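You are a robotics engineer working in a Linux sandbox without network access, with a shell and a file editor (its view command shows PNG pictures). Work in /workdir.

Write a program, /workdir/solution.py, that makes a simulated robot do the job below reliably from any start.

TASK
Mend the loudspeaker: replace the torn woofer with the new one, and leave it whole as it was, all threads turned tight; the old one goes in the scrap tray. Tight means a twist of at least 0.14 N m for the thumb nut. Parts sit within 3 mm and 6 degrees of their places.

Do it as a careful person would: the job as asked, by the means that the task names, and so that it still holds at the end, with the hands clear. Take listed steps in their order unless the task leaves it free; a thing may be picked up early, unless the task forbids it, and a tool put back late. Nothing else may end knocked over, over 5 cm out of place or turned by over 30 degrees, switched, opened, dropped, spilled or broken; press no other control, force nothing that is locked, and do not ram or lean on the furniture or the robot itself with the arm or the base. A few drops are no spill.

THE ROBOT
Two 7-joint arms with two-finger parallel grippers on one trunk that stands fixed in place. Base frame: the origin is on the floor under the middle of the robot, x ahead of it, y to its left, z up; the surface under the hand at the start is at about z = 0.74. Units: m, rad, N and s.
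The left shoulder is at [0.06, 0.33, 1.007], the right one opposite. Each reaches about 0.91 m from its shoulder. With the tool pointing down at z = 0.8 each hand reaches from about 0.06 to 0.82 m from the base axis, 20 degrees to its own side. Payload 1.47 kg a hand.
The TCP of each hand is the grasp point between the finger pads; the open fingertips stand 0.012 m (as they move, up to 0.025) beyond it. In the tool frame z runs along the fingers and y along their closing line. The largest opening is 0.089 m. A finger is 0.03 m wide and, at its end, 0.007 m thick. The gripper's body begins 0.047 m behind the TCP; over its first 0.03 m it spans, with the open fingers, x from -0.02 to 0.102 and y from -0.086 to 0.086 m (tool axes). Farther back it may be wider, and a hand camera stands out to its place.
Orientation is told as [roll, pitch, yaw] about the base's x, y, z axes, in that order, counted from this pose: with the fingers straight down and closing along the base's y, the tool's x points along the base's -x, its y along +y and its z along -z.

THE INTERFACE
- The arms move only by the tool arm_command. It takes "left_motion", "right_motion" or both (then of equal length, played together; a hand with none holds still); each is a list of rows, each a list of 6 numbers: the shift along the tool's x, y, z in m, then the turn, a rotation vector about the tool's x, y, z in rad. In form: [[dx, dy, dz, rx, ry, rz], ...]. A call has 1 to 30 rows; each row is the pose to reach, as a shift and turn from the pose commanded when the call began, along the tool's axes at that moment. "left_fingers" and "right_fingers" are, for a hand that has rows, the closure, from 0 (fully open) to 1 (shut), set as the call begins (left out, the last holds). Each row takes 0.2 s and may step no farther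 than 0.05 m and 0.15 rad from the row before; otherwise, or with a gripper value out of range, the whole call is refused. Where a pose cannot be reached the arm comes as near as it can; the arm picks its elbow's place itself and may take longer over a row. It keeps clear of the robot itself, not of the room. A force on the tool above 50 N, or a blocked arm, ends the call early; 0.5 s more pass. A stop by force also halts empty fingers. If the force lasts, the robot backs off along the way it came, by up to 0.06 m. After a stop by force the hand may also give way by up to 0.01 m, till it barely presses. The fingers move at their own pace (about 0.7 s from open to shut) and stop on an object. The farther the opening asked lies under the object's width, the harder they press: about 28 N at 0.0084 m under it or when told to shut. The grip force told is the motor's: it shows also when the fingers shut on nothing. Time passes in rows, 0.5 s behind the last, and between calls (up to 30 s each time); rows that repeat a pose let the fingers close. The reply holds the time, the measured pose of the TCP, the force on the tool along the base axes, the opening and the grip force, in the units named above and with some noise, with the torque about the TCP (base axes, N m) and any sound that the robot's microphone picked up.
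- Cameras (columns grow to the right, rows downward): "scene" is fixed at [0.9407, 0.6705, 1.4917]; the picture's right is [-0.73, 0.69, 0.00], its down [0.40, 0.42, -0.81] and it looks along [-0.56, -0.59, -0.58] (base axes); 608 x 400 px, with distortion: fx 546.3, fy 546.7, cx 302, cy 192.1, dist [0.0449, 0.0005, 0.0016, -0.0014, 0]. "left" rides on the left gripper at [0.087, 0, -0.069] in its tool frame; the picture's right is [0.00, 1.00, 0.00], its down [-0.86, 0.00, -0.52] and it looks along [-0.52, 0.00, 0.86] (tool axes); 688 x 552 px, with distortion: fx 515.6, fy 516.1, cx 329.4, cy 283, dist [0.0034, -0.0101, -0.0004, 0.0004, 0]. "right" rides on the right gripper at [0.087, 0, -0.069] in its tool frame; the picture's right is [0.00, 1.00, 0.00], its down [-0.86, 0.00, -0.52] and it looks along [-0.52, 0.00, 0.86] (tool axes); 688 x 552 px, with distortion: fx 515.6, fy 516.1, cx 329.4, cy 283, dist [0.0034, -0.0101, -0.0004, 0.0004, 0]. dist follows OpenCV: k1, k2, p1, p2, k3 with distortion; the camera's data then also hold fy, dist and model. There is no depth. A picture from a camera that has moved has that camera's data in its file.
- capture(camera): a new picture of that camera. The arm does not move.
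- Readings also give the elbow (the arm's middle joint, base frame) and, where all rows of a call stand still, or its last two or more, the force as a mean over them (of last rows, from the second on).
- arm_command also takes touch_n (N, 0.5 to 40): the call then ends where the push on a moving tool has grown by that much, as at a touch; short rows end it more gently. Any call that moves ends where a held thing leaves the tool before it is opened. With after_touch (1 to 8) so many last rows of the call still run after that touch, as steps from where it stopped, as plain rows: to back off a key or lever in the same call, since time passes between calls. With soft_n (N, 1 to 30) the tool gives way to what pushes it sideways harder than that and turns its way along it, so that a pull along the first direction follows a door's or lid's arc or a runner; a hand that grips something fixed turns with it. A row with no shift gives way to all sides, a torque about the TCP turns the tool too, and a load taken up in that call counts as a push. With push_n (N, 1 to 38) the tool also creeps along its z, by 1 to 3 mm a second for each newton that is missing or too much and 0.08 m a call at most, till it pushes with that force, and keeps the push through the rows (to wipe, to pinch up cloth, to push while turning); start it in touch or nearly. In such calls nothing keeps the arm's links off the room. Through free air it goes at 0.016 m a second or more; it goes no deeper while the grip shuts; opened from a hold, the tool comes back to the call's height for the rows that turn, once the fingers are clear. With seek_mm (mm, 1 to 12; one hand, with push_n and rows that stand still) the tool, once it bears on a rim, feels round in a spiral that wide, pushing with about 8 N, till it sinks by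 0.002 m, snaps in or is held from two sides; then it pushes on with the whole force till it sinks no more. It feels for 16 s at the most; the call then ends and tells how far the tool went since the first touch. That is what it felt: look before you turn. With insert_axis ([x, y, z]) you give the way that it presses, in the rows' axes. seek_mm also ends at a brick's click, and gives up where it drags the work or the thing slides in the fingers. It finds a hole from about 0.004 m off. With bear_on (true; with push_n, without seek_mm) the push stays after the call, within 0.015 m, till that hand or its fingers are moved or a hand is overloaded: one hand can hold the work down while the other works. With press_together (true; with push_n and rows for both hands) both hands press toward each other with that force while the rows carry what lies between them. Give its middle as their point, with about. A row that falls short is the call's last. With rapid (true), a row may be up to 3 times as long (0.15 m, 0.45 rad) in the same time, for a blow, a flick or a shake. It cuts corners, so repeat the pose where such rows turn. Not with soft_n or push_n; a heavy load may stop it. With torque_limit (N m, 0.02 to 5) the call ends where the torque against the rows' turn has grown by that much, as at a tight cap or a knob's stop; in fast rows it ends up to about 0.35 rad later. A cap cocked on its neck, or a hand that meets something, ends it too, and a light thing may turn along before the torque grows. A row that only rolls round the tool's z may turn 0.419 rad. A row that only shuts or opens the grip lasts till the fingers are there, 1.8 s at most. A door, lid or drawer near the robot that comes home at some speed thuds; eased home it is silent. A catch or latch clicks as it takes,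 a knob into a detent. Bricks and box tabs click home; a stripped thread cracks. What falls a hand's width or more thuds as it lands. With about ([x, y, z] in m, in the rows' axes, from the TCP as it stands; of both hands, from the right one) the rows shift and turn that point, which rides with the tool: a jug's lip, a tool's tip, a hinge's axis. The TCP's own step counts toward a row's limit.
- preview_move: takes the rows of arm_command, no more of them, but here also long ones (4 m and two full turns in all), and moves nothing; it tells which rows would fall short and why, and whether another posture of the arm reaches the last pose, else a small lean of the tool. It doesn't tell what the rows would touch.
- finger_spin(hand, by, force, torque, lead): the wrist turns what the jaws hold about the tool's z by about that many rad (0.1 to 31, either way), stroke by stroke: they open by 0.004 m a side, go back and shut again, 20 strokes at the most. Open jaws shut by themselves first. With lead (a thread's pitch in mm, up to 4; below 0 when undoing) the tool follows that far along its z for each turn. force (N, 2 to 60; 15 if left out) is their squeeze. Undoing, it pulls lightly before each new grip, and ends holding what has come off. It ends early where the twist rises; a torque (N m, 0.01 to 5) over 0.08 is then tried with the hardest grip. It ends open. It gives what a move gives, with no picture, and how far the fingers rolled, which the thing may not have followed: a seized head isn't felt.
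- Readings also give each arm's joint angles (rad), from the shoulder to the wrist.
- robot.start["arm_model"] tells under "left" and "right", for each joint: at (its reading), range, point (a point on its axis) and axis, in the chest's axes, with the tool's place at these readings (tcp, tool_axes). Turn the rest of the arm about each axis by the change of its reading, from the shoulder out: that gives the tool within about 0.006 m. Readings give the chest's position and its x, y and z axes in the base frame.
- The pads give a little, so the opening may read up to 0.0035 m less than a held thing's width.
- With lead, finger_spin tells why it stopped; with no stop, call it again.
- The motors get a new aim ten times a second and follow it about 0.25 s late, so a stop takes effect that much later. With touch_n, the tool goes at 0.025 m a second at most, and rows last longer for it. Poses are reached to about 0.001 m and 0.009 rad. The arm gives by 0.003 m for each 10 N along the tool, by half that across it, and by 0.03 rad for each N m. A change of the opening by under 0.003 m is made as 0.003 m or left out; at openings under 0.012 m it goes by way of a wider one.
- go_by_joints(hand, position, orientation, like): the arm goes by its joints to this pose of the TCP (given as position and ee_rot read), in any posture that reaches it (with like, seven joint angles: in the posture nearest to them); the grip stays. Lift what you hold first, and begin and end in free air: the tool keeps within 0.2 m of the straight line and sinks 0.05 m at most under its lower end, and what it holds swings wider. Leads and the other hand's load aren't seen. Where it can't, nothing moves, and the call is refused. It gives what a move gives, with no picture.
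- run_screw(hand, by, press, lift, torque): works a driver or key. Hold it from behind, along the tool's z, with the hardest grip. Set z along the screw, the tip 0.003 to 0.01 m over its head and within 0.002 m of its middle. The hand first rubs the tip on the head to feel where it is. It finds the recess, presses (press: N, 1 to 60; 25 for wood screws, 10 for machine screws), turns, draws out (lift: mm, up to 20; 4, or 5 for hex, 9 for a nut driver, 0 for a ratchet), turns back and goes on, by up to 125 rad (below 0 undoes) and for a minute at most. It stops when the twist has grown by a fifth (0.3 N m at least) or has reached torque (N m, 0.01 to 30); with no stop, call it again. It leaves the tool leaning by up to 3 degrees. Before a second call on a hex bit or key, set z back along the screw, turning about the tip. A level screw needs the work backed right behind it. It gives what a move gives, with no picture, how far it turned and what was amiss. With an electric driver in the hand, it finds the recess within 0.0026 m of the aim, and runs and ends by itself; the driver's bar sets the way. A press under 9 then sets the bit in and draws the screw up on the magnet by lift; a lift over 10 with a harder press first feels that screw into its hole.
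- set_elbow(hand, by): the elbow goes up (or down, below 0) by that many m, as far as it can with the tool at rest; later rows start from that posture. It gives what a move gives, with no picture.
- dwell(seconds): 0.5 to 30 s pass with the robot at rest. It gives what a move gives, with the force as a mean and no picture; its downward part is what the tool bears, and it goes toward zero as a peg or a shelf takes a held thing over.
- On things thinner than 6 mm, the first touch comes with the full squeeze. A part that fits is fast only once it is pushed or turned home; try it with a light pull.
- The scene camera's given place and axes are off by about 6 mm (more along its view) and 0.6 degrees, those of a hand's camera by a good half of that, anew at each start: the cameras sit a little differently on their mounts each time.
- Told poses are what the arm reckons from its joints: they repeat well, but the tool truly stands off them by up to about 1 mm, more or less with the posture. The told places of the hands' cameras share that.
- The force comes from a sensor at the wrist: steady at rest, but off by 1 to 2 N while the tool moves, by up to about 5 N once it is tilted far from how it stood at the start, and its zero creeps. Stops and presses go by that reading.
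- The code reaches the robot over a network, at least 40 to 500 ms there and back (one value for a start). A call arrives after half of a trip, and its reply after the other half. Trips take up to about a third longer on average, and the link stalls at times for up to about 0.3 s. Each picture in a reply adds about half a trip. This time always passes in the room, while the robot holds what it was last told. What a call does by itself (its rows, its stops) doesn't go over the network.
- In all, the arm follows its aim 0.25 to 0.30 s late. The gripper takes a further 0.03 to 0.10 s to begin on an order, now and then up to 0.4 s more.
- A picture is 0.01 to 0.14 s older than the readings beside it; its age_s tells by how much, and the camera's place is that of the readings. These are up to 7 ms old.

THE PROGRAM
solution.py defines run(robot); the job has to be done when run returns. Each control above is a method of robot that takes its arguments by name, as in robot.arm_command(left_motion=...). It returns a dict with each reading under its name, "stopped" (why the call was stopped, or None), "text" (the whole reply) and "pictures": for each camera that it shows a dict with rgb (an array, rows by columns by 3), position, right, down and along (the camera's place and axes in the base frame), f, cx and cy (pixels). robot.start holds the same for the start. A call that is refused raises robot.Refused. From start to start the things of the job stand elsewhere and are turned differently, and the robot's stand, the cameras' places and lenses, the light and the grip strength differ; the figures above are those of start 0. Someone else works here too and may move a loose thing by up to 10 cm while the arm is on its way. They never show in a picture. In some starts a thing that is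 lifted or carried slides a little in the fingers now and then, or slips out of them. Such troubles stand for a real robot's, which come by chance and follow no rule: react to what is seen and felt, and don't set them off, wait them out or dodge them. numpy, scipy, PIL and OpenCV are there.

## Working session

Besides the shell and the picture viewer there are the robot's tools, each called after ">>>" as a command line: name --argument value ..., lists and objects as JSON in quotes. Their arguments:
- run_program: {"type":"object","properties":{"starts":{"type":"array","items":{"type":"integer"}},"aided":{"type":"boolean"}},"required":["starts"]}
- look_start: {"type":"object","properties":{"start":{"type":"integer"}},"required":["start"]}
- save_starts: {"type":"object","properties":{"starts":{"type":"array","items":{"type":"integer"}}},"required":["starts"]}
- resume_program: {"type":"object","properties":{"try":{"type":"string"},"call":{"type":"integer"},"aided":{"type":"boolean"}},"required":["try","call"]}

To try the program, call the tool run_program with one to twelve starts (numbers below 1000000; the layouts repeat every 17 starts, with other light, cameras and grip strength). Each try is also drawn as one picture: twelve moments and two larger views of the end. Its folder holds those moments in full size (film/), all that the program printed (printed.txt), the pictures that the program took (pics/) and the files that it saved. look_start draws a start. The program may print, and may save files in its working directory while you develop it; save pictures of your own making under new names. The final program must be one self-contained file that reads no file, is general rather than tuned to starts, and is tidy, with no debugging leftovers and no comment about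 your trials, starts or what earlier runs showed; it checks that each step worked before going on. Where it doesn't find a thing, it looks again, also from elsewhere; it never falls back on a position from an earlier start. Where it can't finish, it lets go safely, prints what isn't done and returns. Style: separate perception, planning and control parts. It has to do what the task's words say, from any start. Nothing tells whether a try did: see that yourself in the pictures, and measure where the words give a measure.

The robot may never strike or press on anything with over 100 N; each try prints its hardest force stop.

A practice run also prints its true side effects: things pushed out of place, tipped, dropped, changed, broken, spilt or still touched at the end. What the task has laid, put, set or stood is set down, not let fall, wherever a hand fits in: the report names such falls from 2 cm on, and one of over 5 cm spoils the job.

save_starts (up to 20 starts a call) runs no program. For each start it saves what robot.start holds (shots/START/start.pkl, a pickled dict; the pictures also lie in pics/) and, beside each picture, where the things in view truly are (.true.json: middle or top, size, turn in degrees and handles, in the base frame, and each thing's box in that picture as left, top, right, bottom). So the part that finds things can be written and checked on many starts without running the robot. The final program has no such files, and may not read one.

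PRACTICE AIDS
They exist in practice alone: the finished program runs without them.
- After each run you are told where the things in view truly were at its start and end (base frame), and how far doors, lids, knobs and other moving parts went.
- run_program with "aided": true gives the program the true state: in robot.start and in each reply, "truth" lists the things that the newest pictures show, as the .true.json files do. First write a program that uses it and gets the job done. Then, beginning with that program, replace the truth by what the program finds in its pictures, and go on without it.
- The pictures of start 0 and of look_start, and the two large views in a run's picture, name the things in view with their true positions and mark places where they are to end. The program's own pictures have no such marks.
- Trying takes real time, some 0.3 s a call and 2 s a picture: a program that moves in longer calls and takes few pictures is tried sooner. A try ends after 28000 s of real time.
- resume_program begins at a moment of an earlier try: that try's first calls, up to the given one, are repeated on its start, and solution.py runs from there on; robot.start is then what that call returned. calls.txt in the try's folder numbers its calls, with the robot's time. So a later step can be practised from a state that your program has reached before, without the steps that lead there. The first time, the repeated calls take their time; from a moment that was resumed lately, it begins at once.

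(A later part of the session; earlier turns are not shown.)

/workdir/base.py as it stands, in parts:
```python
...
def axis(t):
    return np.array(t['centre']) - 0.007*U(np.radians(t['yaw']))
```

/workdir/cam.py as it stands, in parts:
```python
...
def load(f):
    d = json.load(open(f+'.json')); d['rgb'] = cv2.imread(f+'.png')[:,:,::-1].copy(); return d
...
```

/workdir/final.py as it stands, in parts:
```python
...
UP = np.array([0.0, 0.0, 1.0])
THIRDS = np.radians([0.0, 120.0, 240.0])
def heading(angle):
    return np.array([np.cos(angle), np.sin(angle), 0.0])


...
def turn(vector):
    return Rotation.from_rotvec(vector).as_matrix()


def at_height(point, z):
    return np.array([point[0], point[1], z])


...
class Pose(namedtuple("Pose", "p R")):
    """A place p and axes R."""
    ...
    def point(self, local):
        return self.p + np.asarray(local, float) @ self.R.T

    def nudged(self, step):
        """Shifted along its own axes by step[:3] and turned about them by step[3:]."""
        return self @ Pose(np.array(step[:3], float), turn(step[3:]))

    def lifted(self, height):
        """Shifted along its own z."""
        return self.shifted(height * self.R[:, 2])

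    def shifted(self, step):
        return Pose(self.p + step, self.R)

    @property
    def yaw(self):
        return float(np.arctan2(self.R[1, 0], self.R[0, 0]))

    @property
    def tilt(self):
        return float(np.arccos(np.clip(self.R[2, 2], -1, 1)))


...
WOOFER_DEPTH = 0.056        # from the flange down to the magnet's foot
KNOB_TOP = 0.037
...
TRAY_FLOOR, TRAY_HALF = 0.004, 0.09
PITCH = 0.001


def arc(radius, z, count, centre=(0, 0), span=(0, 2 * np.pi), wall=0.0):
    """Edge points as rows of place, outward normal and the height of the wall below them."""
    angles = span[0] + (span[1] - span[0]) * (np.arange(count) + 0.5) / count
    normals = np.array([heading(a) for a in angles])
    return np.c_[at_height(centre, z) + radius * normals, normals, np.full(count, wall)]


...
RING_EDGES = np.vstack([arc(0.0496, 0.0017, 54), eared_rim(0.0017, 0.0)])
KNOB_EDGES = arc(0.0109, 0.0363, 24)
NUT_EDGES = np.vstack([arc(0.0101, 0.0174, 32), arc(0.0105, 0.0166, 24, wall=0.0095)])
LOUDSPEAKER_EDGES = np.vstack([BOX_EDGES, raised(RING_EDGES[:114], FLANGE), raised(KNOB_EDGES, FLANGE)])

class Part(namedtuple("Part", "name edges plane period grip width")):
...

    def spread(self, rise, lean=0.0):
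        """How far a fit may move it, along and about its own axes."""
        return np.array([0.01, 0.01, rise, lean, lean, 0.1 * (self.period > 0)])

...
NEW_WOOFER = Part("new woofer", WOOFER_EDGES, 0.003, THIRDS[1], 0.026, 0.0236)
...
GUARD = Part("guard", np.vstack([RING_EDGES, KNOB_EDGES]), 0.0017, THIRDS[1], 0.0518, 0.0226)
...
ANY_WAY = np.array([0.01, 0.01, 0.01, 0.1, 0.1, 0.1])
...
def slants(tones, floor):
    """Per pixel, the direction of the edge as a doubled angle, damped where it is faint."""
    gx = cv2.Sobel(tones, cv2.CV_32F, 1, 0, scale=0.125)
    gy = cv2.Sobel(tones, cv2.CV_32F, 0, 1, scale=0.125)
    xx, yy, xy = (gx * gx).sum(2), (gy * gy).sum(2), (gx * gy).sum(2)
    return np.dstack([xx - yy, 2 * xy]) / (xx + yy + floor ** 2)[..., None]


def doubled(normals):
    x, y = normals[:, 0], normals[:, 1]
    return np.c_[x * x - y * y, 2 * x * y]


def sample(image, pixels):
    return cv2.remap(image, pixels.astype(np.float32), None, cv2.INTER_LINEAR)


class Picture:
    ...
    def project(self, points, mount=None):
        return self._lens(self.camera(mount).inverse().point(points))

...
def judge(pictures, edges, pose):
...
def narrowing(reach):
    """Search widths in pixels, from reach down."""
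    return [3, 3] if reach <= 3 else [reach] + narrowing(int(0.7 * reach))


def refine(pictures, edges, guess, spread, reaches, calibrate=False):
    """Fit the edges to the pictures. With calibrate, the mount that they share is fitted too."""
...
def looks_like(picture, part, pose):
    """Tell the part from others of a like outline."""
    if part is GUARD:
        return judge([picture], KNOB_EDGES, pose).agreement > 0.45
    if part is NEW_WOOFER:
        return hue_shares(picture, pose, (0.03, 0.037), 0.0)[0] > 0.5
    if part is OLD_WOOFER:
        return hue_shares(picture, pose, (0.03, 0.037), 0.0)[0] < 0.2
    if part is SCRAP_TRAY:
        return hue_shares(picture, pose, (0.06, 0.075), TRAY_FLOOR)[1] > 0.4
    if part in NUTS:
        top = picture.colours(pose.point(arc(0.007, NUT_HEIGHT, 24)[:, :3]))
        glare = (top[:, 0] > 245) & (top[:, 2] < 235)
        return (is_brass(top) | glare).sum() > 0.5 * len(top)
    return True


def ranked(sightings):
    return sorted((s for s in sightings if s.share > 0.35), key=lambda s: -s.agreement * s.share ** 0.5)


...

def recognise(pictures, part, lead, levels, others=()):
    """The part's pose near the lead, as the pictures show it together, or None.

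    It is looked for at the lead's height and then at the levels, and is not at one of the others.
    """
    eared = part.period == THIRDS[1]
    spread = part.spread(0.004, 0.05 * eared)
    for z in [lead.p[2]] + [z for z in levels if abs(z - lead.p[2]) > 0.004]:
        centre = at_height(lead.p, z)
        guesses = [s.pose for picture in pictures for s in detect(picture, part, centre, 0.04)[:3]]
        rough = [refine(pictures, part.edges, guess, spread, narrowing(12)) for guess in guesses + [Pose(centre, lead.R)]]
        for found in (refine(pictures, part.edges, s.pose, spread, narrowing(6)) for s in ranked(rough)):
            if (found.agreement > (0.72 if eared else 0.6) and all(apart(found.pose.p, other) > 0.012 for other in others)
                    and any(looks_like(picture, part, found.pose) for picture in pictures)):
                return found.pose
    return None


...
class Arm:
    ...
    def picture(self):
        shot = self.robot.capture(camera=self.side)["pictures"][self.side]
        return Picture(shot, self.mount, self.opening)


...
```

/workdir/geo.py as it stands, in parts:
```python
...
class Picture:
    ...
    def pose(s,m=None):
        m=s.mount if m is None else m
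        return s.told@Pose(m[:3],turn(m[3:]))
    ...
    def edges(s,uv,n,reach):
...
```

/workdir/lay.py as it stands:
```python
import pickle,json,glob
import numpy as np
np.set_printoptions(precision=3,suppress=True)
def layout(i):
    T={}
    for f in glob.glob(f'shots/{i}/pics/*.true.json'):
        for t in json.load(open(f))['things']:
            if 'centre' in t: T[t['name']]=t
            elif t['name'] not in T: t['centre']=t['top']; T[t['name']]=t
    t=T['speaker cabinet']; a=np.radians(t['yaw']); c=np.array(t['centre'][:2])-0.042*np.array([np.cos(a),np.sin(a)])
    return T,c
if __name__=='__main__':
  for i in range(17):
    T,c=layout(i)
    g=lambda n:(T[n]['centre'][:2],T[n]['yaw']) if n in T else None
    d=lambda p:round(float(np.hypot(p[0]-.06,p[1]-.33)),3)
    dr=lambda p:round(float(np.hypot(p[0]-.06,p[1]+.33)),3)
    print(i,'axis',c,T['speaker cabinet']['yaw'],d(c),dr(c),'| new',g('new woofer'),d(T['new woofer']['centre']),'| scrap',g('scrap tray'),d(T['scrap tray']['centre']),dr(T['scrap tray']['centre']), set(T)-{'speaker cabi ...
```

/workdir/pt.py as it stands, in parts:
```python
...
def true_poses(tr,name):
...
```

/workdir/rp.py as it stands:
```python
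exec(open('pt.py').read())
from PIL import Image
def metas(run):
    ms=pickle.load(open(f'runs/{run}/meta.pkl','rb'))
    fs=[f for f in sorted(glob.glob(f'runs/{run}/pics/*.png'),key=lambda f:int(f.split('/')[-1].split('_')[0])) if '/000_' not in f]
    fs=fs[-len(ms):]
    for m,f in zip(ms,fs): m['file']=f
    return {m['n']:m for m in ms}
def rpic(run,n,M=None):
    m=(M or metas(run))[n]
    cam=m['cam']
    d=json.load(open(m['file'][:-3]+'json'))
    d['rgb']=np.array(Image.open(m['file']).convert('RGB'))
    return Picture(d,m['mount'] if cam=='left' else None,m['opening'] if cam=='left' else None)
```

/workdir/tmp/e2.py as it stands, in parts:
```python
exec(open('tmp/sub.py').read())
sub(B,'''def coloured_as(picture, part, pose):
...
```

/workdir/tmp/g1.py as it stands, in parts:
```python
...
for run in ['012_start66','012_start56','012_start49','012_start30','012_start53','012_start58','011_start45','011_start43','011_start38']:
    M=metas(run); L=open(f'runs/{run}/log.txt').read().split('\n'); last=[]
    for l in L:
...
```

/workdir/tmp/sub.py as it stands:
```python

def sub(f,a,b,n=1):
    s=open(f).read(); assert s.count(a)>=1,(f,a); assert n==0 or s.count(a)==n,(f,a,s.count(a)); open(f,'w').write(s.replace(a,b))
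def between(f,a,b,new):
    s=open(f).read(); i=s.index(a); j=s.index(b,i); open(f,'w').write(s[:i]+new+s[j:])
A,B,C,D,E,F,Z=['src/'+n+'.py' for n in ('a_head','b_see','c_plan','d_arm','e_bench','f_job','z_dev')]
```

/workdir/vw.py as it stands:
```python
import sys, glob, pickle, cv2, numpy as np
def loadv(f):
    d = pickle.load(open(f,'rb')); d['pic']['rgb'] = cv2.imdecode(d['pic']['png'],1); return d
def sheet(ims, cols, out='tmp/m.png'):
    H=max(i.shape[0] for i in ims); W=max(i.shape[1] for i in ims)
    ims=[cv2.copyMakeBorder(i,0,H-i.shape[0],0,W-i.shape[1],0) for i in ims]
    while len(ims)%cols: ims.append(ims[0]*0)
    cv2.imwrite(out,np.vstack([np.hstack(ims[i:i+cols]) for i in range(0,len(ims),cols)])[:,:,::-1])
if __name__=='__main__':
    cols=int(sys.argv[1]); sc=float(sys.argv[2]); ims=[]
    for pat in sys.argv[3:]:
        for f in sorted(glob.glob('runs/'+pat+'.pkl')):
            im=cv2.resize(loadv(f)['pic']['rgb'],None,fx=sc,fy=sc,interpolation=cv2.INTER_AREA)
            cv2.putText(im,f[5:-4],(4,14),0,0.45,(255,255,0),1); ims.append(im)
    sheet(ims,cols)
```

```bash
cd /workdir; cat pt.py | head -40; cat > tmp/u1.py <<'EOF'
exec(open('rp.py').read())
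ims=[]
for run in ('015_start56','016_start56','012_start66'):
    M=metas(run); k=0
    for n,m in M.items():
        t=[t for t in m['truth'] or [] if t['name']=='wire guard' and 'centre' in t and t['tilt']>100]
        if not t or m['cam']!='left': continue
        p=rpic(run,n,M); c=np.array(t[0]['centre']); px=p.project(c[None])[0]
        d=np.linalg.norm(p.told.p-c)
        print(run,n,m['where'],c,t[0]['tilt'],t[0]['yaw'],px.round(),round(d,2))
        if 60<px[0]<620 and 60<px[1]<490 and k<4:
            k+=1; r=int(0.09*515/d); im=cv2.getRectSubPix(p.shot['rgb'],(2*r,2*r),tuple(map(float,px))); ims.append(cv2.resize(im,(400,400),interpolation=cv2.INTER_CUBIC))
sheet(ims,4)
EOF
python3 tmp/u1.py
```

```text
import sys, glob, pickle, json, time
exec(open('src/a_head.py').read()+open('src/b_see.py').read())
from vw import loadv, sheet
np.set_printoptions(precision=4, suppress=True, linewidth=200)
def overlay(pic,items,sc=1.0,text=''):
    im=cv2.resize((255*(pic.shot['rgb']/255.)**0.7).astype(np.uint8),None,fx=sc,fy=sc,interpolation=cv2.INTER_CUBIC if sc>1 else cv2.INTER_AREA)
    cs,_=cv2.findContours(cv2.resize(pic.clear,None,fx=sc,fy=sc),cv2.RETR_LIST,cv2.CHAIN_APPROX_SIMPLE); cv2.drawContours(im,cs,-1,(255,0,255),1)
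    for e,pose in items:
        for q in pic.trace(e,pose)[1]: cv2.circle(im,tuple((((q+.5)*sc-.5)*16).round().astype(int).tolist()),14,(0,255,0),-1,cv2.LINE_AA,4)
    cv2.putText(im,text,(4,14),0,0.45,(255,255,0),1)
    return im
def true_poses(tr,name):
    out=[]
    for t in tr:
        if t['name']!=name or ('centre' not in t and name!='scrap tray'): continue
        a=np.radians(t['yaw']); c=np.array(t.get('centre',t.get('top')))
        if name=='speaker cabinet': p=at_height(c-0.042*heading(a),0.862)
        elif 'woofer' in name: p=c-0.007*heading(a)+0.0187*UP
        elif 'guard' in name: p=c-0.007*heading(a)-0.0185*UP
        elif 'nut' in name: p=c-0.009*UP
        else: p=at_height(c,0.74)
        out.append((Pose.level(p,a),t.get('tilt',0)))
    return out
def err(s,t,period):
    if s is None: return 'NONE'
    return '%5.1f %5.1fz %5.1f° a%.2f s%.2f'%(1000*apart(s.pose.p,t.p),1000*(s.pose.p[2]-t.p[2]),np.degrees(wrap(s.pose.yaw-t.yaw,period or 1e-9)),s.agreement,s.share)
015_start56 27 fit>look_at_cabinet>find>two_views>view [0.713 0.406 0.758] 180 44.0 [226. 482.] 0.48
015_start56 31 fit>find>leads>survey>view [0.713 0.406 0.758] 180 44.0 [ 638. -120.] 0.44
015_start56 34 fit>find>leads>survey>view [0.713 0.406 0.758] 180 44.0 [169. 366.] 0.53
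015_start56 38 fit>find>leads>survey>view [0.713 0.406 0.758] 180 44.0 [418. 254.] 0.48
016_start56 25 fit>look_at_cabinet>find>two_views>view [0.868 0.273 0.758] 180 87.0 [-22. 369.] 0.46
016_start56 29 fit>find>two_views>view [0.868 0.273 0.758] 180 87.0 [ 697. -131.] 0.37
016_start56 31 fit>find>two_views>view [0.868 0.273 0.758] 180 87.0 [-13. 151.] 0.4
016_start56 34 fit>find>leads>survey>view [0.868 0.273 0.758] 180 87.0 [563. 255.] 0.49
016_start56 37 fit>find>leads>survey>view [0.868 0.273 0.758] 180 87.0 [39. 95.] 0.45
016_start56 41 fit>find>leads>survey>view [0.868 0.273 0.758] 180 87.0 [400. 416.] 0.61
016_start56 43 fit>find>leads>survey>view [0.868 0.273 0.758] 180 87.0 [742.  68.] 0.53
016_start56 53 fit>look_at_cabinet>find>two_views>view [0.868 0.273 0.758] 180 87.0 [-20. 371.] 0.46
016_start56 57 fit>find>two_views>view [0.868 0.273 0.758] 180 87.0 [ 697. -132.] 0.37
016_start56 59 fit>find>two_views>view [0.868 0.273 0.758] 180 87.0 [-13. 152.] 0.4
016_start56 62 fit>find>leads>survey>view [0.868 0.273 0.758] 180 87.0 [564. 255.] 0.49
016_start56 65 fit>find>leads>survey>view [0.868 0.273 0.758] 180 87.0 [42. 96.] 0.45
016_start56 69 fit>find>leads>survey>view [0.868 0.273 0.758] 180 87.0 [401. 415.] 0.61
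016_start56 71 fit>find>leads>survey>view [0.868 0.273 0.758] 180 87.0 [741.  70.] 0.53
016_start56 79 fit>look_at_cabinet>find>two_views>view [0.868 0.273 0.758] 180 87.0 [-24. 370.] 0.46
016_start56 83 fit>find>two_views>view [0.868 0.273 0.758] 180 87.0 [ 698. -132.] 0.37
016_start56 85 fit>find>two_views>view [0.868 0.273 0.758] 180 87.0 [-13. 155.] 0.4
016_start56 88 fit>find>leads>survey>view [0.868 0.273 0.758] 180 87.0 [564. 256.] 0.49
016_start56 91 fit>find>leads>survey>view [0.868 0.273 0.758] 180 87.0 [40. 97.] 0.45
016_start56 95 fit>find>leads>survey>view [0.868 0.273 0.758] 180 87.0 [402. 417.] 0.61
016_start56 97 fit>find>leads>survey>view [0.868 0.273 0.758] 180 87.0 [743.  68.] 0.53
012_start66 417 fit>look_at_cabinet>find>two_views>view [0.631 0.563 0.758] 180 18.0 [343. 490.] 0.49
012_start66 419 fit>look_at_cabinet>find>two_views>view [0.631 0.563 0.758] 180 18.0 [-144. -416.] 0.38
012_start66 421 fit>find>leads>survey>view [0.631 0.563 0.758] 180 18.0 [ 539. -205.] 0.42
012_start66 423 fit>find>two_views>view [0.631 0.563 0.758] 180 18.0 [-136. -418.] 0.38
012_start66 425 fit>find>two_views>view [0.631 0.563 0.758] 180 18.0 [342. 488.] 0.49
012_start66 428 fit>pick>close_on [0.631 0.563 0.758] 180 18.0 [-104.  337.] 0.44
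012_start66 437 fit>look_at_cabinet>find>two_views>view [0.631 0.563 0.758] 180 18.0 [342. 493.] 0.49
012_start66 439 fit>look_at_cabinet>find>two_views>view [0.631 0.563 0.758] 180 18.0 [-145. -416.] 0.38
012_start66 442 fit>pick>close_on [0.631 0.563 0.758] 180 18.0 [-99. 338.] 0.44
012_start66 456 fit>look_at_cabinet>find>two_views>view [0.631 0.563 0.758] 180 18.0 [342. 491.] 0.49
012_start66 458 fit>look_at_cabinet>find>two_views>view [0.631 0.563 0.758] 180 18.0 [-150. -415.] 0.38
012_start66 461 fit>pick>close_on [0.631 0.563 0.758] 180 18.0 [-102.  335.] 0.44
012_start66 471 fit>look_at_cabinet>find>two_views>view [0.631 0.563 0.758] 180 18.0 [344. 493.] 0.49
012_start66 473 fit>look_at_cabinet>find>two_views>view [0.631 0.563 0.758] 180 18.0 [-147. -415.] 0.38
012_start66 476 put_on_nut>pick_nut>pick>close_on [0.631 0.563 0.758] 180 18.0 [ 959. -347.] 0.37
012_start66 480 put_on_nut>pick_nut>pick [0.631 0.563 0.758] 180 18.0 [ 959. -347.] 0.34
012_start66 485 put_on_nut>start_nut>check_hold [0.631 0.563 0.758] 180 18.0 [ -92. -428.] 0.35
012_start66 497 put_on_nut>look_at_nut>look_at_cabinet>find>two_views>view [0.631 0.563 0.758] 180 18.0 [341. 493.] 0.49
012_start66 499 put_on_nut>look_at_nut>look_at_cabinet>find>two_views>view [0.631 0.563 0.758] 180 18.0 [-146. -416.] 0.38
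012_start66 584 put_on_nut>look_at_nut>look_at_cabinet>find>two_views>view [0.631 0.563 0.758] 180 18.0 [-147. -415.] 0.38
012_start66 586 put_on_nut>look_at_nut>look_at_cabinet>find>two_views>view [0.631 0.563 0.758] 180 18.0 [343. 492.] 0.49
012_start66 590 put_on_nut>pick_nut>pick>close_on [0.631 0.563 0.758] 180 18.0 [ 959. -347.] 0.4
012_start66 597 put_on_nut>pick_nut>pick [0.631 0.563 0.758] 180 18.0 [ 959. -347.] 0.37
012_start66 604 put_on_nut>start_nut>check_hold [0.631 0.563 0.758] 180 18.0 [ 959. -347.] 0.35
012_start66 615 put_on_nut>look_at_nut>look_at_cabinet>find>two_views>view [0.631 0.563 0.758] 180 18.0 [-145. -416.] 0.38
012_start66 617 put_on_nut>look_at_nut>look_at_cabinet>find>two_views>view [0.631 0.563 0.758] 180 18.0 [341. 490.] 0.49
012_start66 620 put_on_nut>pick_nut>pick>close_on [0.631 0.563 0.758] 180 18.0 [-297. -346.] 0.39
012_start66 625 put_on_nut>pick_nut>pick [0.631 0.563 0.758] 180 18.0 [-297. -346.] 0.37
012_start66 632 put_on_nut>start_nut>check_hold [0.631 0.563 0.758] 180 18.0 [ 959. -347.] 0.35
012_start66 640 put_on_nut>look_at_nut>look_at_cabinet>find>two_views>view [0.631 0.563 0.758] 180 18.0 [338. 493.] 0.49
012_start66 642 put_on_nut>look_at_nut>look_at_cabinet>find>two_views>view [0.631 0.563 0.758] 180 18.0 [-149. -415.] 0.38
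012_start66 723 put_on_nut>look_at_nut>look_at_cabinet>find>two_views>view [0.631 0.563 0.758] 180 18.0 [-148. -415.] 0.38
012_start66 725 put_on_nut>look_at_nut>look_at_cabinet>find>two_views>view [0.631 0.563 0.758] 180 18.0 [341. 493.] 0.49
012_start66 728 put_on_nut>pick_nut>pick>close_on [0.631 0.563 0.758] 180 18.0 [ 110. -452.] 0.29
012_start66 735 put_on_nut>pick_nut>pick [0.631 0.563 0.758] 180 18.0 [  45. -446.] 0.25
012_start66 740 put_on_nut>start_nut>check_hold [0.631 0.563 0.758] 180 18.0 [ 909. -330.] 0.3
012_start66 748 put_on_nut>look_at_nut>look_at_cabinet>find>two_views>view [0.631 0.563 0.758] 180 18.0 [342. 494.] 0.49
012_start66 750 put_on_nut>look_at_nut>look_at_cabinet>find>two_views>view [0.631 0.563 0.758] 180 18.0 [-154. -414.] 0.38
012_start66 829 put_on_nut>look_at_nut>look_at_cabinet>find>two_views>view [0.631 0.563 0.758] 180 18.0 [-146. -416.] 0.38
012_start66 831 put_on_nut>look_at_nut>look_at_cabinet>find>two_views>view [0.631 0.563 0.758] 180 18.0 [341. 493.] 0.49
012_start66 833 scrap_woofer>find>two_views>view [0.631 0.563 0.758] 180 18.0 [483. 673.] 0.81
012_start66 835 scrap_woofer>find>two_views>view [0.631 0.563 0.758] 180 18.0 [-297. -346.] 0.62
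```

View /workdir/tmp/m.png

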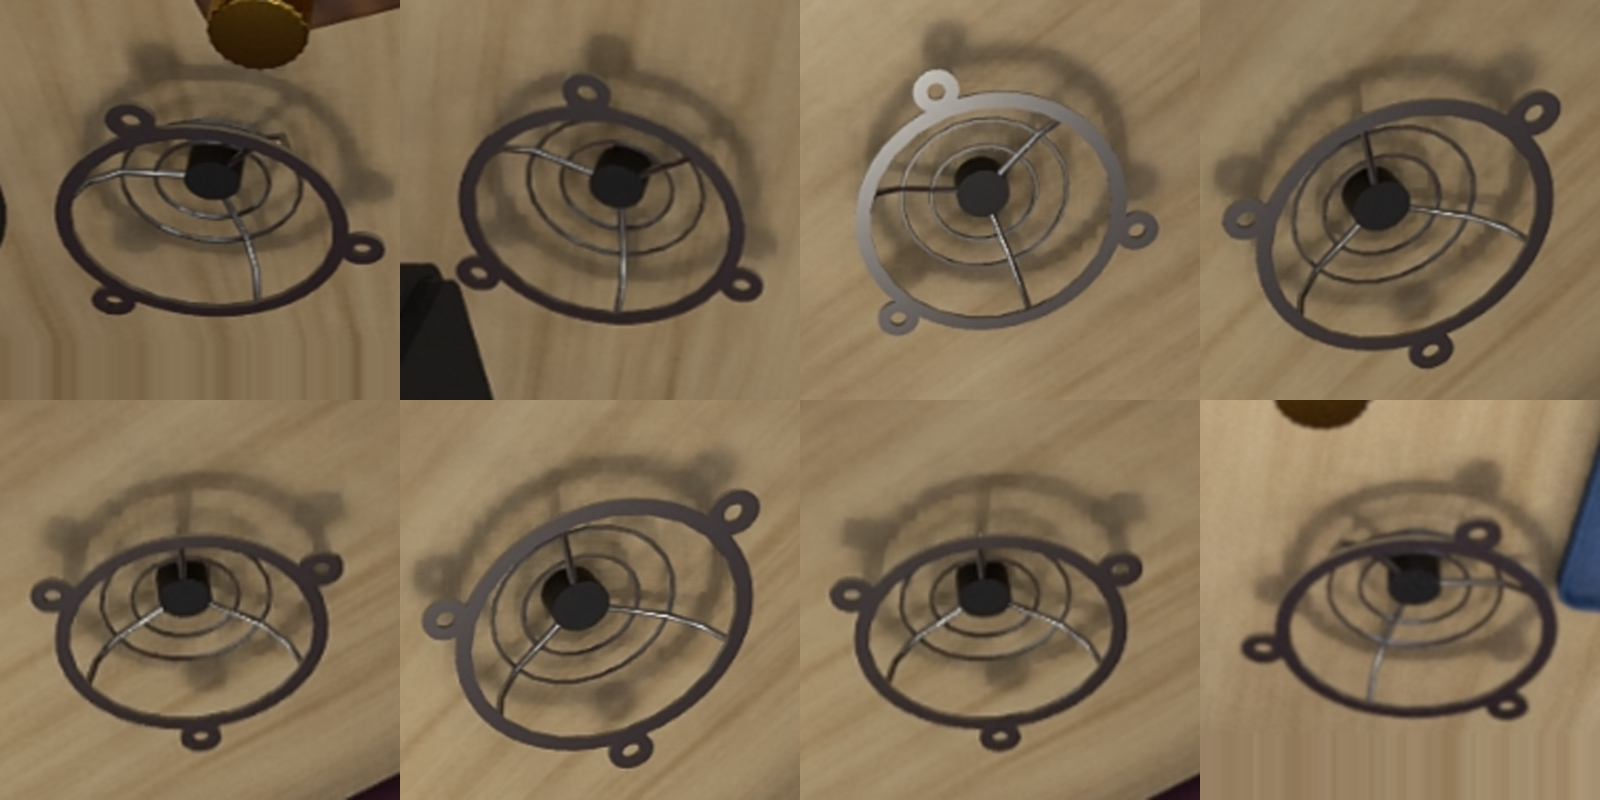

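```bash
cd /workdir; grep -H "TROUBLE" runs/0{0,1}[0-9]_*/log.txt | grep -v "purpose" | grep -v "^runs/01[3-9]" | sed 's/runs\///; s/\/log.txt//' | awk '{$2=""; print}' | sort | uniq -c | awk '{print}' | cut -c1-140; echo; grep -H SLID runs/0{09,11,12}_*/log.txt | cut -d/ -f2 | sort | uniq -c
```

```text
      5 008_start0:TROUBLE  the fingers met something on the way to the first thumb nut
      5 008_start0:TROUBLE  the first thumb nut is caught
     10 008_start10:TROUBLE  the first thumb nut is caught
      3 008_start13:TROUBLE  the fingers met something on the way to the first thumb nut
      7 008_start13:TROUBLE  the first thumb nut is caught
      1 008_start15:TROUBLE  it would not stay done
      3 008_start15:TROUBLE  the first thumb nut is still caught on its stud
      3 008_start15:TROUBLE  the second thumb nut is still caught on its stud
      3 008_start15:TROUBLE  the third thumb nut is still caught on its stud
     10 009_start10:TROUBLE  a pose was out of reach
      2 009_start10:TROUBLE  the first thumb nut has slid in the fingers
      1 009_start10:TROUBLE  the second thumb nut has slid in the fingers
      9 009_start13:TROUBLE  a pose was out of reach
      1 009_start13:TROUBLE  the guard is no longer where it was
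      1 009_start18:TROUBLE  the fingers met something on the way to the third thumb nut
      4 009_start18:TROUBLE  the third thumb nut has slid in the fingers
      9 009_start20:TROUBLE  something is in the way under the third thumb nut
      1 009_start20:TROUBLE  the third thumb nut has slid in the fingers
      1 009_start29:TROUBLE  the fingers met something on the way to the first thumb nut
      1 009_start29:TROUBLE  the guard slipped out of the fingers
      4 009_start29:TROUBLE  the second thumb nut has slid in the fingers
      1 009_start32:TROUBLE  the first thumb nut has slid in the fingers
      1 009_start7:TROUBLE  the guard does not go down over the studs
     10 011_start13:TROUBLE  a pose was out of reach
      2 011_start13:TROUBLE  the torn woofer is nowhere to be seen
      1 011_start13:TROUBLE  the torn woofer slipped out of the fingers
      3 011_start18:TROUBLE  the second thumb nut met something on its way
      1 011_start18:TROUBLE  the third thumb nut has slid in the fingers
      1 011_start29:TROUBLE  the second thumb nut has slid in the fingers
      1 011_start39:TROUBLE  the fingers met something on the way to the second thumb nut
      1 011_start45:TROUBLE  the guard is no longer where it was
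      1 011_start45:TROUBLE  the new woofer does not go down over the studs
     13 011_start47:TROUBLE  a pose was out of reach
     13 011_start49:TROUBLE  the second thumb nut met something on its way
      1 012_start30:TROUBLE  the guard slipped out of the fingers
      1 012_start49:TROUBLE  the first thumb nut has slid in the fingers
      1 012_start49:TROUBLE  the guard slipped out of the fingers
      1 012_start51:TROUBLE  the new woofer slipped out of the fingers
      1 012_start51:TROUBLE  the third thumb nut met something on its way
      1 012_start53:TROUBLE  the third thumb nut has slid in the fingers
      1 012_start55:TROUBLE  the first thumb nut has slid in the fingers
      1 012_start55:TROUBLE  the third thumb nut met something on its way
      3 012_start66:TROUBLE  the fingers did not shut on the guard
      2 012_start66:TROUBLE  the guard slipped out of the fingers
      1 012_start66:TROUBLE  the second thumb nut has slid in the fingers

      4 009_start10
      1 009_start14
      4 009_start18
      1 009_start20
      4 009_start29
      1 009_start32
      1 009_start7
      5 011_start13
      2 011_start18
      1 011_start29
      1 011_start39
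      1 011_start40
      2 011_start45
      5 011_start47
      1 011_start49
      2 012_start13
      1 012_start30
      1 012_start49
      2 012_start51
      1 012_start53
      3 012_start55
      1 012_start57
      1 012_start66
```

```bash
cd /workdir; cat mock.py; python3 - <<'EOF'
import pickle
for r in ('013','014','015','016','017','018','019','020'):
    s=pickle.load(open(f'runs/{r}_start56/states.pkl','rb')); print(r,list(s), [v['step'] for v in s.values()], list(s.values())[0]['cabinet'][0])
EOF
head -12 runs/015_start56/calls.txt | cut -c1-150; sed -n 336,372p runs/015_start56/calls.txt | cut -c1-100
```

```text
import sys
exec(open('final.py').read())
from lay import layout
np.set_printoptions(precision=4, suppress=True, linewidth=200)
class Refused(Exception): pass
class Mock:
    Refused=Refused
    def __init__(s,i,slip=0.0,seed=0):
        T,c=layout(i); a=np.radians(T['speaker cabinet']['yaw']); s.cab=Pose.level([*c,0.862],a)
        b=np.radians(T['new woofer']['yaw'])
        s.P={'torn woofer':s.cab,'guard':s.cab.lifted(FLANGE),'new woofer':Pose.level(at_height(T['new woofer']['centre'],0.8)-0.007*heading(b),b)}
        s.tray=Pose.level(at_height(T['scrap tray']['centre'],0.74),np.radians(T['scrap tray']['yaw'])); s.blue=s.P['new woofer'].p
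        s.turn={}
        for n,st in zip(NUTS,s.cab.point(STUDS)): s.P[n.name]=Pose.level(st+NUT_SEAT*UP); s.turn[n.name]=0.0
        s.h={'left':Pose.level([0.4,0.2,1.1]),'right':Pose.level([0.38,-0.1,1.1])}; s.w=0.089; s.held=None; s.t=0; s.fz=0; s.mz=0; s.q=0
        s.start=s.reply(); s.pics=0; s.minslack=1; s.maxq=0; s.slip=slip; s.rng=np.random.default_rng(seed); s.air=0; s.calls=0
    def reply(s,stopped=None):
        r=dict(stopped=stopped,text='',clock=s.t)
        for k,h in s.h.items():
            r.update({k+'_position':list(h.p),k+'_ee_rot':list(Rotation.from_matrix(h.R).as_euler('xyz')),k+'_contact_force':[0,0,s.fz],k+'_moment':[0,0,s.mz],k+'_elbow':list(SHOULDER),k+'_grip_width':s.w,k+'_joint angles':[0]*6+[s.q*0.94]})
        return r
    def capture(s,camera): s.pics+=1; return dict(pictures={camera:None})
    def go_by_joints(s,hand,position,orientation,like): s.h[hand]=Pose.level(position,orientation[2]); s.q=0; return s.reply()
    def floor(s,name,p):
        on=from_cabinet(s.cab,p)<0
        if 'nut' in name: return 0.874 if any(apart(p,t)<0.003 for t in s.cab.point(STUDS)) else 0.862 if on else 0.74
        if name=='guard': return 0.866 if on else 0.74
        return (0.862 if apart(p,s.cab.p)<0.003 else 0.918) if on else 0.8 if min(apart(p,s.tray.p),apart(p,s.blue))<0.07 else 0.796
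    def drop(s):
        n=s.held; s.held=None
        if n and n not in s.turn: p=s.P[n]; s.P[n]=Pose.level(at_height(p.p,s.floor(n,p.p)),p.yaw)
    def arm_command(s,left_motion=None,right_motion=None,left_fingers=None,touch_n=None,torque_limit=None,**kw):
        side='left' if left_motion else 'right'; rows=np.array(left_motion or right_motion); assert len(rows)<=30,len(rows)
        prev=np.zeros(6); s.calls+=1
        for r in rows:
            d=r-prev; ang=(Rotation.from_rotvec(prev[3:]).inv()*Rotation.from_rotvec(r[3:])).magnitude(); prev=r
            assert np.linalg.norm(d[:3])<=0.05 and ang<=(0.419 if np.abs(d[[0,1,3,4]]).max()<1e-9 else 0.15),(r,d)
        h0=s.h[side]; s.t+=0.8; s.fz=0
        if left_fingers is not None:
            assert 0<=left_fingers<=1
            if left_fingers==1:
                s.w=0
                for part in [GUARD,OLD_WOOFER,NEW_WOOFER]+NUTS:
                    if np.linalg.norm(s.P[part.name].point([0,0,part.grip-PADS])-h0.point([0,0,-PADS]))<0.009: s.held=part.name; s.w=part.width; s.hold=h0.inverse()@s.P[part.name]
            else: s.w=0.089*(1-left_fingers); s.drop(); s.mz=0
        for r in rows:
            h=h0.nudged((r.reshape(2,3)@TOOL_AXES).ravel()); old=s.h[side]; s.t+=0.2; dy=wrap(h.yaw-old.yaw); n=s.held
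            if side=='left':
                s.q+=dy-wrap(bearing(h.p)-bearing(old.p)); s.maxq=max(s.maxq,abs(s.q*0.94)); s.minslack=min(s.minslack,slack(h))
                if s.w==0 and touch_n and apart(h.p,s.cab.p)<0.01 and h.p[2]<0.9275: return s.reply('touch')
            s.h[side]=h
            if not n or side=='right': continue
            if n=='guard' and len(s.turn)==3:
                d=at_height(h.p-old.p,0); s.cab=s.cab.shifted(d)
                for k in s.P:
                    if k!='new woofer' or from_cabinet(s.cab,s.P[k].p)<0:
                        if from_cabinet(s.cab,s.P[k].p)<0: s.P[k]=s.P[k].shifted(d)
                continue
            if n in s.turn:
                s.turn[n]+=dy; s.mz=max(0,-s.turn[n]*0.5); s.P[n]=Pose.level(at_height(s.P[n].p,0.868+s.turn[n]*PITCH/2/np.pi))
                if touch_n and (h@s.hold).p[2]-s.P[n].p[2]>0.0012: s.h[side]=old; return s.reply('touch')
                if s.turn[n]>38: del s.turn[n]
                if torque_limit and s.mz>torque_limit: return s.reply('torque')
                continue
            p=h@s.hold; f=s.floor(n,p.p)
            if 'nut' in n and f==0.874 and p.p[2]<0.8742 and dy<-0.2: s.turn[n]=37.5; s.P[n]=Pose.level(at_height(p.p,f)); s.hold=h.inverse()@s.P[n]; continue
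            if p.p[2]<f-1e-4 and touch_n and h.p[2]<old.p[2]: s.h[side]=h.shifted((f-p.p[2])*UP); s.P[n]=s.h[side]@s.hold; return s.reply('touch')
            assert p.p[2]>f-0.002,(n,p.p,f)
            s.P[n]=p
            if p.p[2]>f+0.003:
                s.air+=0.2
                if s.rng.random()<s.slip: s.drop(); s.w=0; return s.reply('left the tool')
        return s.reply()
def truth(part,near):
    if part.name=='cabinet': return M.cab
    if part is SCRAP_TRAY: return M.tray
    if 'nut' in part.name: return min((M.P[n.name] for n in NUTS),key=lambda p:np.linalg.norm(p.p-near))
    return M.P[part.name]
def cabinet_exactly(pictures,pose): return pose
class Picture:
    def __init__(s,*a): s.mount=np.zeros(6)
def detect(pic,part,centre,radius):
    ts=[M.P[n.name] for n in NUTS] if 'nut' in part.name else [truth(part,centre)]
    return [Sighting(t,0.9,1) for t in ts if apart(t.p,centre)<radius and abs(t.p[2]-centre[2])<0.015]
def refine(pics,edges,guess,*a,**k):
    ts=[M.cab] if len(edges)>len(BOX_EDGES)-1 and (edges[0]==BOX_EDGES[0]).all() else [M.tray] if edges is SCRAP_TRAY.edges else [M.P[p.name] for p in [GUARD,OLD_WOOFER,NEW_WOOFER]+NUTS if p.edges is edges]
    t=min(ts,key=lambda p:np.linalg.norm(p.p-guess.p))
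    if edges is NUT_EDGES: t=Pose(t.p,guess.R)
    return Sighting(t,0.9 if np.linalg.norm(t.p-guess.p)<0.012 else 0.2,1)
def looks_like(pic,part,pose): return 'woofer' not in part.name or np.linalg.norm(M.P[part.name].p-pose.p)<1e-6
def pose_in_hand(pic,part,hand,e): return Sighting(e,0.9,1)
def _add(s,pic): s.bare=(s.points[...,0]>0.33)&(np.linalg.norm((s.points-M.tray.p)[...,:2],axis=2)>0.12)&(np.linalg.norm((s.points-M.blue)[...,:2],axis=2)>0.12)
TableMap.add=_add
for i in range(17):
    M=Mock(i,float(sys.argv[1]) if len(sys.argv)>1 else 0,i); run(M)
    print(i,'t %.0f calls %d pics %d air %.0f slack %.3f q %.2f'%(M.t,M.calls,M.pics,M.air,M.minslack,M.maxq),np.round(list(M.turn.values()),2),'old off %.3f'%apart(M.P['torn woofer'].p,M.tray.p),scrap_plan(M.tray,0.002)[1],np.degrees(wrap(M.P['guard'].yaw-M.cab.yaw)).round(),np.degrees(wrap(M.P['new woofer'].yaw-M.cab.yaw)).round())
013 [0, 29, 53, 79, 105, 130] [8, 8, 8, 8, 8, 8] [0.60040374 0.12876704 0.86189994]
014 [0, 24, 46, 67] [8, 8, 8, 8] [0.60040374 0.12876704 0.86189994]
015 [0, 24] [8, 8] [0.60040374 0.12876704 0.86189994]
016 [0, 22, 49, 77] [8, 8, 8, 8] [0.60040374 0.12876704 0.86189994]
017 [0, 22, 54, 81] [7, 7, 7, 7] [0.60030705 0.12893562 0.86189994]
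018 [0, 24] [7, 7] [0.60030705 0.12893562 0.86189994]
019 [0, 22] [7, 7] [0.60030705 0.12893562 0.86189994]
020 [0, 27] [7, 7] [0.60030705 0.12893562 0.86189994]
1 3.3 s arm_command
2 6.9 s go_by_joints
3 7.9 s arm_command
4 8.1 s capture
5 15.8 s arm_command
6 16.0 s capture
7 22.2 s arm_command
8 22.4 s capture
9 25.8 s arm_command
10 26.0 s capture
11 29.3 s arm_command
12 29.6 s capture
336 684.4 s capture
337 685.5 s arm_command
338 685.7 s capture
339 690.6 s arm_command
340 690.8 s capture
341 698.4 s arm_command
342 698.7 s capture
343 703.6 s arm_command
344 703.9 s capture
345 708.4 s arm_command
346 710.8 s arm_command
347 711.0 s capture
348 712.3 s arm_command
349 713.3 s arm_command
350 714.3 s arm_command
351 716.5 s arm_command
352 717.6 s arm_command
353 717.9 s capture
354 719.8 s arm_command
355 722.0 s arm_command
356 724.0 s arm_command
357 725.2 s arm_command
358 726.3 s arm_command
359 726.6 s capture
360 728.1 s arm_command
361 729.2 s arm_command
362 731.0 s arm_command
363 731.2 s capture
364 736.0 s arm_command
365 736.2 s capture
366 747.2 s arm_command
367 747.4 s capture
368 757.1 s arm_command
369 758.3 s arm_command
370 758.5 s capture
371 766.2 s arm_command
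372 766.5 s capture
```

```bash
cd /workdir; mkdir -p bak && cp -r src bak/src_0700; cat > tmp/e1.py <<'EOF'
exec(open('tmp/sub.py').read())
# ---- perception
sub(B,'''KNOB_EDGES = arc(0.0109, 0.0363, 24)
''','''KNOB_EDGES = arc(0.0109, 0.0363, 24)
HUB_EDGES = arc(0.0109, 0.019, 24)
''')
sub(B,'''    if part is GUARD:
        return judge([picture], KNOB_EDGES, pose).agreement > 0.45
''','''    if part is GUARD:
        return judge([picture], HUB_EDGES if pose.tilt > UPTURNED else KNOB_EDGES, pose).agreement > 0.45
''')
sub(B,'''PITCH = 0.001
''','''PITCH = 0.001
LYING, UPTURNED = 0.55, 2.6     # the tilts from which a part counts as such
''')
sub(B,'''def recognise(pictures''','''def detect_fallen(picture, part, centre, radius, attitudes):
    """Sightings of a woofer or the guard that lies in one of the attitudes, each a height and a tilt.

    Its round rims are looked for first; they look the same however it is turned about its axis.
    """
    rims = part.edges[(np.abs(part.edges[:, 2] - part.plane) < 0.007) & (np.hypot(*part.edges[:, :2].T) < 0.057)]
    field = slants(cv2.GaussianBlur(picture.tones, (0, 0), 2.0), 0.01) * picture.clear[..., None]
    field = cv2.GaussianBlur(field, (0, 0), 1.5)
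    steps = np.arange(-radius, radius, max(0.005, radius / 60))
    grid = np.array([[x, y, 0] for x in steps for y in steps if np.hypot(x, y) < radius])
    guesses = []
    for z, tilt in attitudes:
        places = at_height(centre, z) + grid
        sight = picture.told.p - places
        for angle in np.linspace(0, 2 * np.pi, int(24 * np.sin(tilt)) + 1, endpoint=False):
            axes = turn(tilt * heading(angle))
            points = places[:, None] + rims[::3, :3] @ axes.T
            pixels = picture.project(points)
            along = picture.project(points + 1e-4 * np.cross(UP, rims[::3, 3:6]) @ axes.T) - pixels
            along /= np.linalg.norm(along, axis=2, keepdims=True) + 1e-12
            score = -(sample(field, pixels) * doubled(along)).sum(2).mean(1)
            score *= np.sign(axes[2, 2]) * sight @ axes[:, 2] > 0.3 * np.linalg.norm(sight, axis=1)
            guesses.append((score.max(), Pose(places[score.argmax()], axes)))
    found = []
    for _, guess in sorted(guesses, key=lambda guess: -guess[0])[:12]:
        guess = refine([picture], rims, guess, 2 * ANY_WAY * [1, 1, 1, 1, 1, 0], narrowing(14)).pose
        guess = max((guess.nudged([0, 0, 0, 0, 0, angle]) for angle in np.arange(0, part.period, 0.07)),
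                    key=lambda pose: judge([picture], part.edges, pose).agreement)
        found.append(refine([picture], part.edges, guess, ANY_WAY, narrowing(6)))
    return [s for s in ranked(found) if looks_like(picture, part, s.pose)]


def recognise(pictures''')
sub(B,'''    x, y = normals[:, 0], normals[:, 1]
    return np.c_[x * x - y * y, 2 * x * y]
''','''    x, y = normals[..., 0], normals[..., 1]
    return np.stack([x * x - y * y, 2 * x * y], -1)
''')
sub(B,'''    eared = part.period == THIRDS[1]
    spread = part.spread(0.004, 0.05 * eared)
''','''    spread = part.spread(0.004, 0.05 * part.eared)
''')
sub(B,"(0.72 if eared else 0.6)","(0.72 if part.eared else 0.6)")
sub(B,'''    def spread(self, rise''','''    @property
    def eared(self):
        return self.period == THIRDS[1]

    def spread(self, rise''')
open('tmp/u2.py','w').write('''
exec(open('rp.py').read())
def mids(part,pose): return [pose.nudged([0,0,0,0,0,a]).point([0.007,0,-0.0187 if 'woofer' in part.name else 0.0185]) for a in THIRDS]
def att(part):
    floors=0.74,0.862
    on_rim=[(f+0.06*np.sin(t),t) for f in floors for t in (0.2,0.4,0.8,1.2)]
    return on_rim+([(f+KNOB_TOP,np.pi) for f in floors] if part is GUARD else [(f+WOOFER_DEPTH,t) for f in floors for t in (0.2,0.4)])
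ims=[]
for run in sys.argv[1:]:
    part,name=(GUARD,'wire guard') if run[:3] in('013','014','015','016','012') else (NEW_WOOFER,'new woofer')
    M=metas(run); k=0
    for n,m in M.items():
        t=[t for t in m['truth'] or [] if t['name']==name and 'centre' in t and t['tilt']>3]
        if not t or ('survey' not in m['where'] and m['cam']!='scene') or m['where']=='tell': continue
        k+=1
        if k>4: break
        p=rpic(run,n,M); c=np.array(t[0]['centre']); t0=time.time()
        S=detect_fallen(p,part,*((c+[0.03,0.04,0],0.17) if m['cam']=='left' else (np.array([0.55,0.1,0.74]),0.55)),att(part))
        if not S: print(run,n,m['cam'],'none'); continue
        s=S[0]
        print(run,n,m['cam'],'a %.2f sh %.2f'%s[1:],'tilt %.0f/%d'%(np.degrees(s.pose.tilt),t[0]['tilt']),'z %.3f'%s.pose.p[2],'err',(1000*min((q-c for q in mids(part,s.pose)),key=np.linalg.norm)).round(),'hub %.2f'%judge([p],HUB_EDGES,s.pose).agreement,'%.1f s'%(time.time()-t0))
''')
EOF
python3 tmp/e1.py; nproc; for r in 013_start56 014_start56 015_start56 016_start56 012_start66 017_start56 018_start56 019_start56 020_start56; do python3 tmp/u2.py $r > tmp/u2_$r.txt 2>&1 & done; wait; cat tmp/u2_*.txt
```

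```text
2
012_start66 421 left none
013_start56 60 left none
013_start56 63 left a 0.74 sh 1.00 tilt 8/9 z 0.866 err [-1.  2. -6.] hub 0.23 24.0 s
013_start56 65 scene a 0.90 sh 1.00 tilt 8/9 z 0.875 err [7. 9. 3.] hub 0.06 78.7 s
013_start56 71 left a 0.68 sh 0.75 tilt 174/9 z 0.884 err [ -2.  11. -25.] hub 0.55 29.7 s
014_start56 31 left a 0.48 sh 1.00 tilt 7/10 z 0.775 err [-28. -95. -86.] hub 0.59 19.3 s
014_start56 34 left a 0.48 sh 1.00 tilt 28/10 z 0.890 err [-34. -53.  24.] hub -0.07 22.4 s
014_start56 36 scene none
014_start56 38 left a 0.86 sh 0.90 tilt 11/10 z 0.861 err [-1.  2.  0.] hub 0.03 29.2 s
015_start56 31 left none
015_start56 34 left none
015_start56 36 scene a 0.62 sh 1.00 tilt 169/180 z 0.759 err [-153. -310.  -17.] hub 0.58 83.5 s
015_start56 38 left a 0.88 sh 1.00 tilt 180/180 z 0.778 err [-0.  0.  1.] hub 0.54 27.2 s
016_start56 34 left a 0.87 sh 1.00 tilt 180/180 z 0.778 err [-1.  0.  2.] hub 0.50 30.0 s
016_start56 37 left none
016_start56 39 scene a 0.63 sh 1.00 tilt 168/180 z 0.758 err [-298. -182.  -18.] hub 0.62 74.2 s
016_start56 41 left a 0.49 sh 1.00 tilt 58/180 z 0.764 err [-17.  11.  13.] hub 0.28 25.1 s
017_start56 66 left none
017_start56 69 left a 0.67 sh 1.00 tilt 71/70 z 0.786 err [-2. -0. -5.] hub 0.25 29.9 s
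017_start56 71 scene none
017_start56 73 left none
018_start56 35 left a 0.86 sh 0.70 tilt 70/68 z 0.793 err [ 0.  1. -0.] hub 0.02 32.3 s
018_start56 38 left none
018_start56 40 scene a 0.85 sh 0.95 tilt 69/68 z 0.794 err [5. 9. 0.] hub 0.29 101.2 s
018_start56 42 left a 0.93 sh 1.00 tilt 69/68 z 0.792 err [ 1.  1. -1.] hub 0.25 12.4 s
019_start56 33 left a 0.84 sh 0.62 tilt 71/68 z 0.794 err [ 0. -0.  2.] hub 0.00 34.2 s
019_start56 36 left none
019_start56 38 scene a 0.85 sh 1.00 tilt 69/68 z 0.795 err [5. 9. 2.] hub 0.22 105.6 s
019_start56 40 left a 0.94 sh 1.00 tilt 68/68 z 0.793 err [ 0. -0. -0.] hub 0.12 14.8 s
020_start56 35 left a 0.97 sh 1.00 tilt 18/18 z 0.926 err [0. 0. 0.] hub 0.13 29.7 s
020_start56 41 left a 0.94 sh 1.00 tilt 18/18 z 0.926 err [ 0. -0.  0.] hub -0.12 23.1 s
020_start56 43 scene a 0.94 sh 1.00 tilt 21/18 z 0.929 err [7. 8. 4.] hub 0.81 108.7 s
020_start56 54 left a 0.70 sh 0.63 tilt 13/18 z 0.893 err [ 14. -15. -34.] hub 0.00 17.0 s
```

```bash
cd /workdir; cat > tmp/u3.py <<'EOF'
exec(open('rp.py').read())
def spokes(r,z): return np.array([np.r_[r*heading(a)+z*UP,heading(a+np.pi/2),0] for a in THIRDS+np.pi/3])
P=[]
for run in ['012_start56','012_start53','012_start58','012_start13']:
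    M=metas(run); k=0
    for n,m in M.items():
        if m['cam']!='left' or 'two_views' not in m['where'] or 'fit' not in m['where']: continue
        ts=true_poses(m['truth'] or [],'wire guard')
        if not ts: continue
        p=rpic(run,n,M); s=refine([p],GUARD.edges,ts[0][0],GUARD.spread(0.002),narrowing(6))
        if s.share>0.95 and s.agreement>0.7: P.append((p,s.pose))
print(len(P))
for r in np.arange(0.014,0.05,0.004):
    print('%.3f'%r,' '.join('%5.2f'%np.mean([judge([p],spokes(r,z),q).agreement for p,q in P]) for z in np.arange(0.004,0.025,0.002)))
U=[]
for run,n in (('015_start56',38),('016_start56',34),('016_start56',37),('015_start56',34),('016_start56',41)):
    M=metas(run); p=rpic(run,n,M); c=[t for t in M[n]['truth'] if t['name']=='wire guard'][0]['centre']
    S=detect_fallen(p,GUARD._replace(name='x'),np.array(c),0.03,[(0.777,np.pi)]); print(run,n,S[0].agreement,S[0].pose.tilt); U.append((p,S[0].pose))
for r in np.arange(0.009,0.0125,0.0005):
    print('%.4f'%r,' '.join('%5.2f'%np.mean([judge([p],arc(r,z,24),q).agreement for p,q in U]) for z in np.arange(0.012,0.025,0.001)))
EOF
python3 tmp/u3.py
```

```text
17
0.014 -0.16 -0.02  0.02  0.03  0.10  0.15  0.15  0.37  0.50  0.52  0.38
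0.018  0.02 -0.10 -0.19 -0.14 -0.15 -0.08  0.23  0.65  0.77  0.72  0.63
0.022 -0.05 -0.05 -0.03 -0.03  0.00 -0.04  0.05  0.06  0.37  0.58  0.65
0.026  0.04  0.08 -0.09 -0.15 -0.06  0.05  0.32  0.61  0.82  0.75  0.86
0.030 -0.33 -0.21 -0.15 -0.03  0.18  0.53  0.79  0.88  0.85  0.80  0.83
0.034 -0.05 -0.04  0.09  0.02 -0.09  0.03  0.35  0.55  0.62  0.72  0.63
0.038 -0.03 -0.03 -0.02 -0.09  0.01  0.14  0.39  0.49  0.45  0.48  0.35
0.042 -0.19 -0.14 -0.13 -0.08  0.24  0.58  0.44  0.36  0.55  0.57  0.20
0.046  0.17 -0.03  0.02  0.40  0.58  0.45  0.47  0.52  0.19 -0.18 -0.18
015_start56 38 0.8830100040263721 3.1337903134527068
016_start56 34 0.8741323970203335 3.1373912059947675
016_start56 37 0.8074775337547074 3.1330565710543365
015_start56 34 0.8785470131447721 3.1374646676927855
016_start56 41 0.8739331464873784 3.140532784600618
0.0090  0.06  0.09  0.12  0.15  0.21  0.30  0.39  0.45  0.49  0.54  0.58  0.63  0.66
0.0095  0.06  0.10  0.12  0.15  0.19  0.28  0.38  0.47  0.54  0.61  0.69  0.77  0.78
0.0100  0.06  0.10  0.12  0.15  0.19  0.25  0.36  0.47  0.57  0.68  0.78  0.84  0.82
0.0105  0.07  0.10  0.12  0.15  0.19  0.24  0.32  0.46  0.61  0.74  0.83  0.84  0.80
0.0110  0.08  0.10  0.12  0.15  0.19  0.23  0.29  0.43  0.62  0.76  0.82  0.80  0.76
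0.0115  0.10  0.10  0.12  0.16  0.19  0.22  0.28  0.40  0.57  0.72  0.77  0.75  0.71
0.0120  0.12  0.11  0.13  0.16  0.19  0.23  0.29  0.38  0.49  0.61  0.67  0.67  0.64
0.0125  0.12  0.13  0.14  0.17  0.20  0.23  0.30  0.34  0.40  0.47  0.52  0.54  0.54
```

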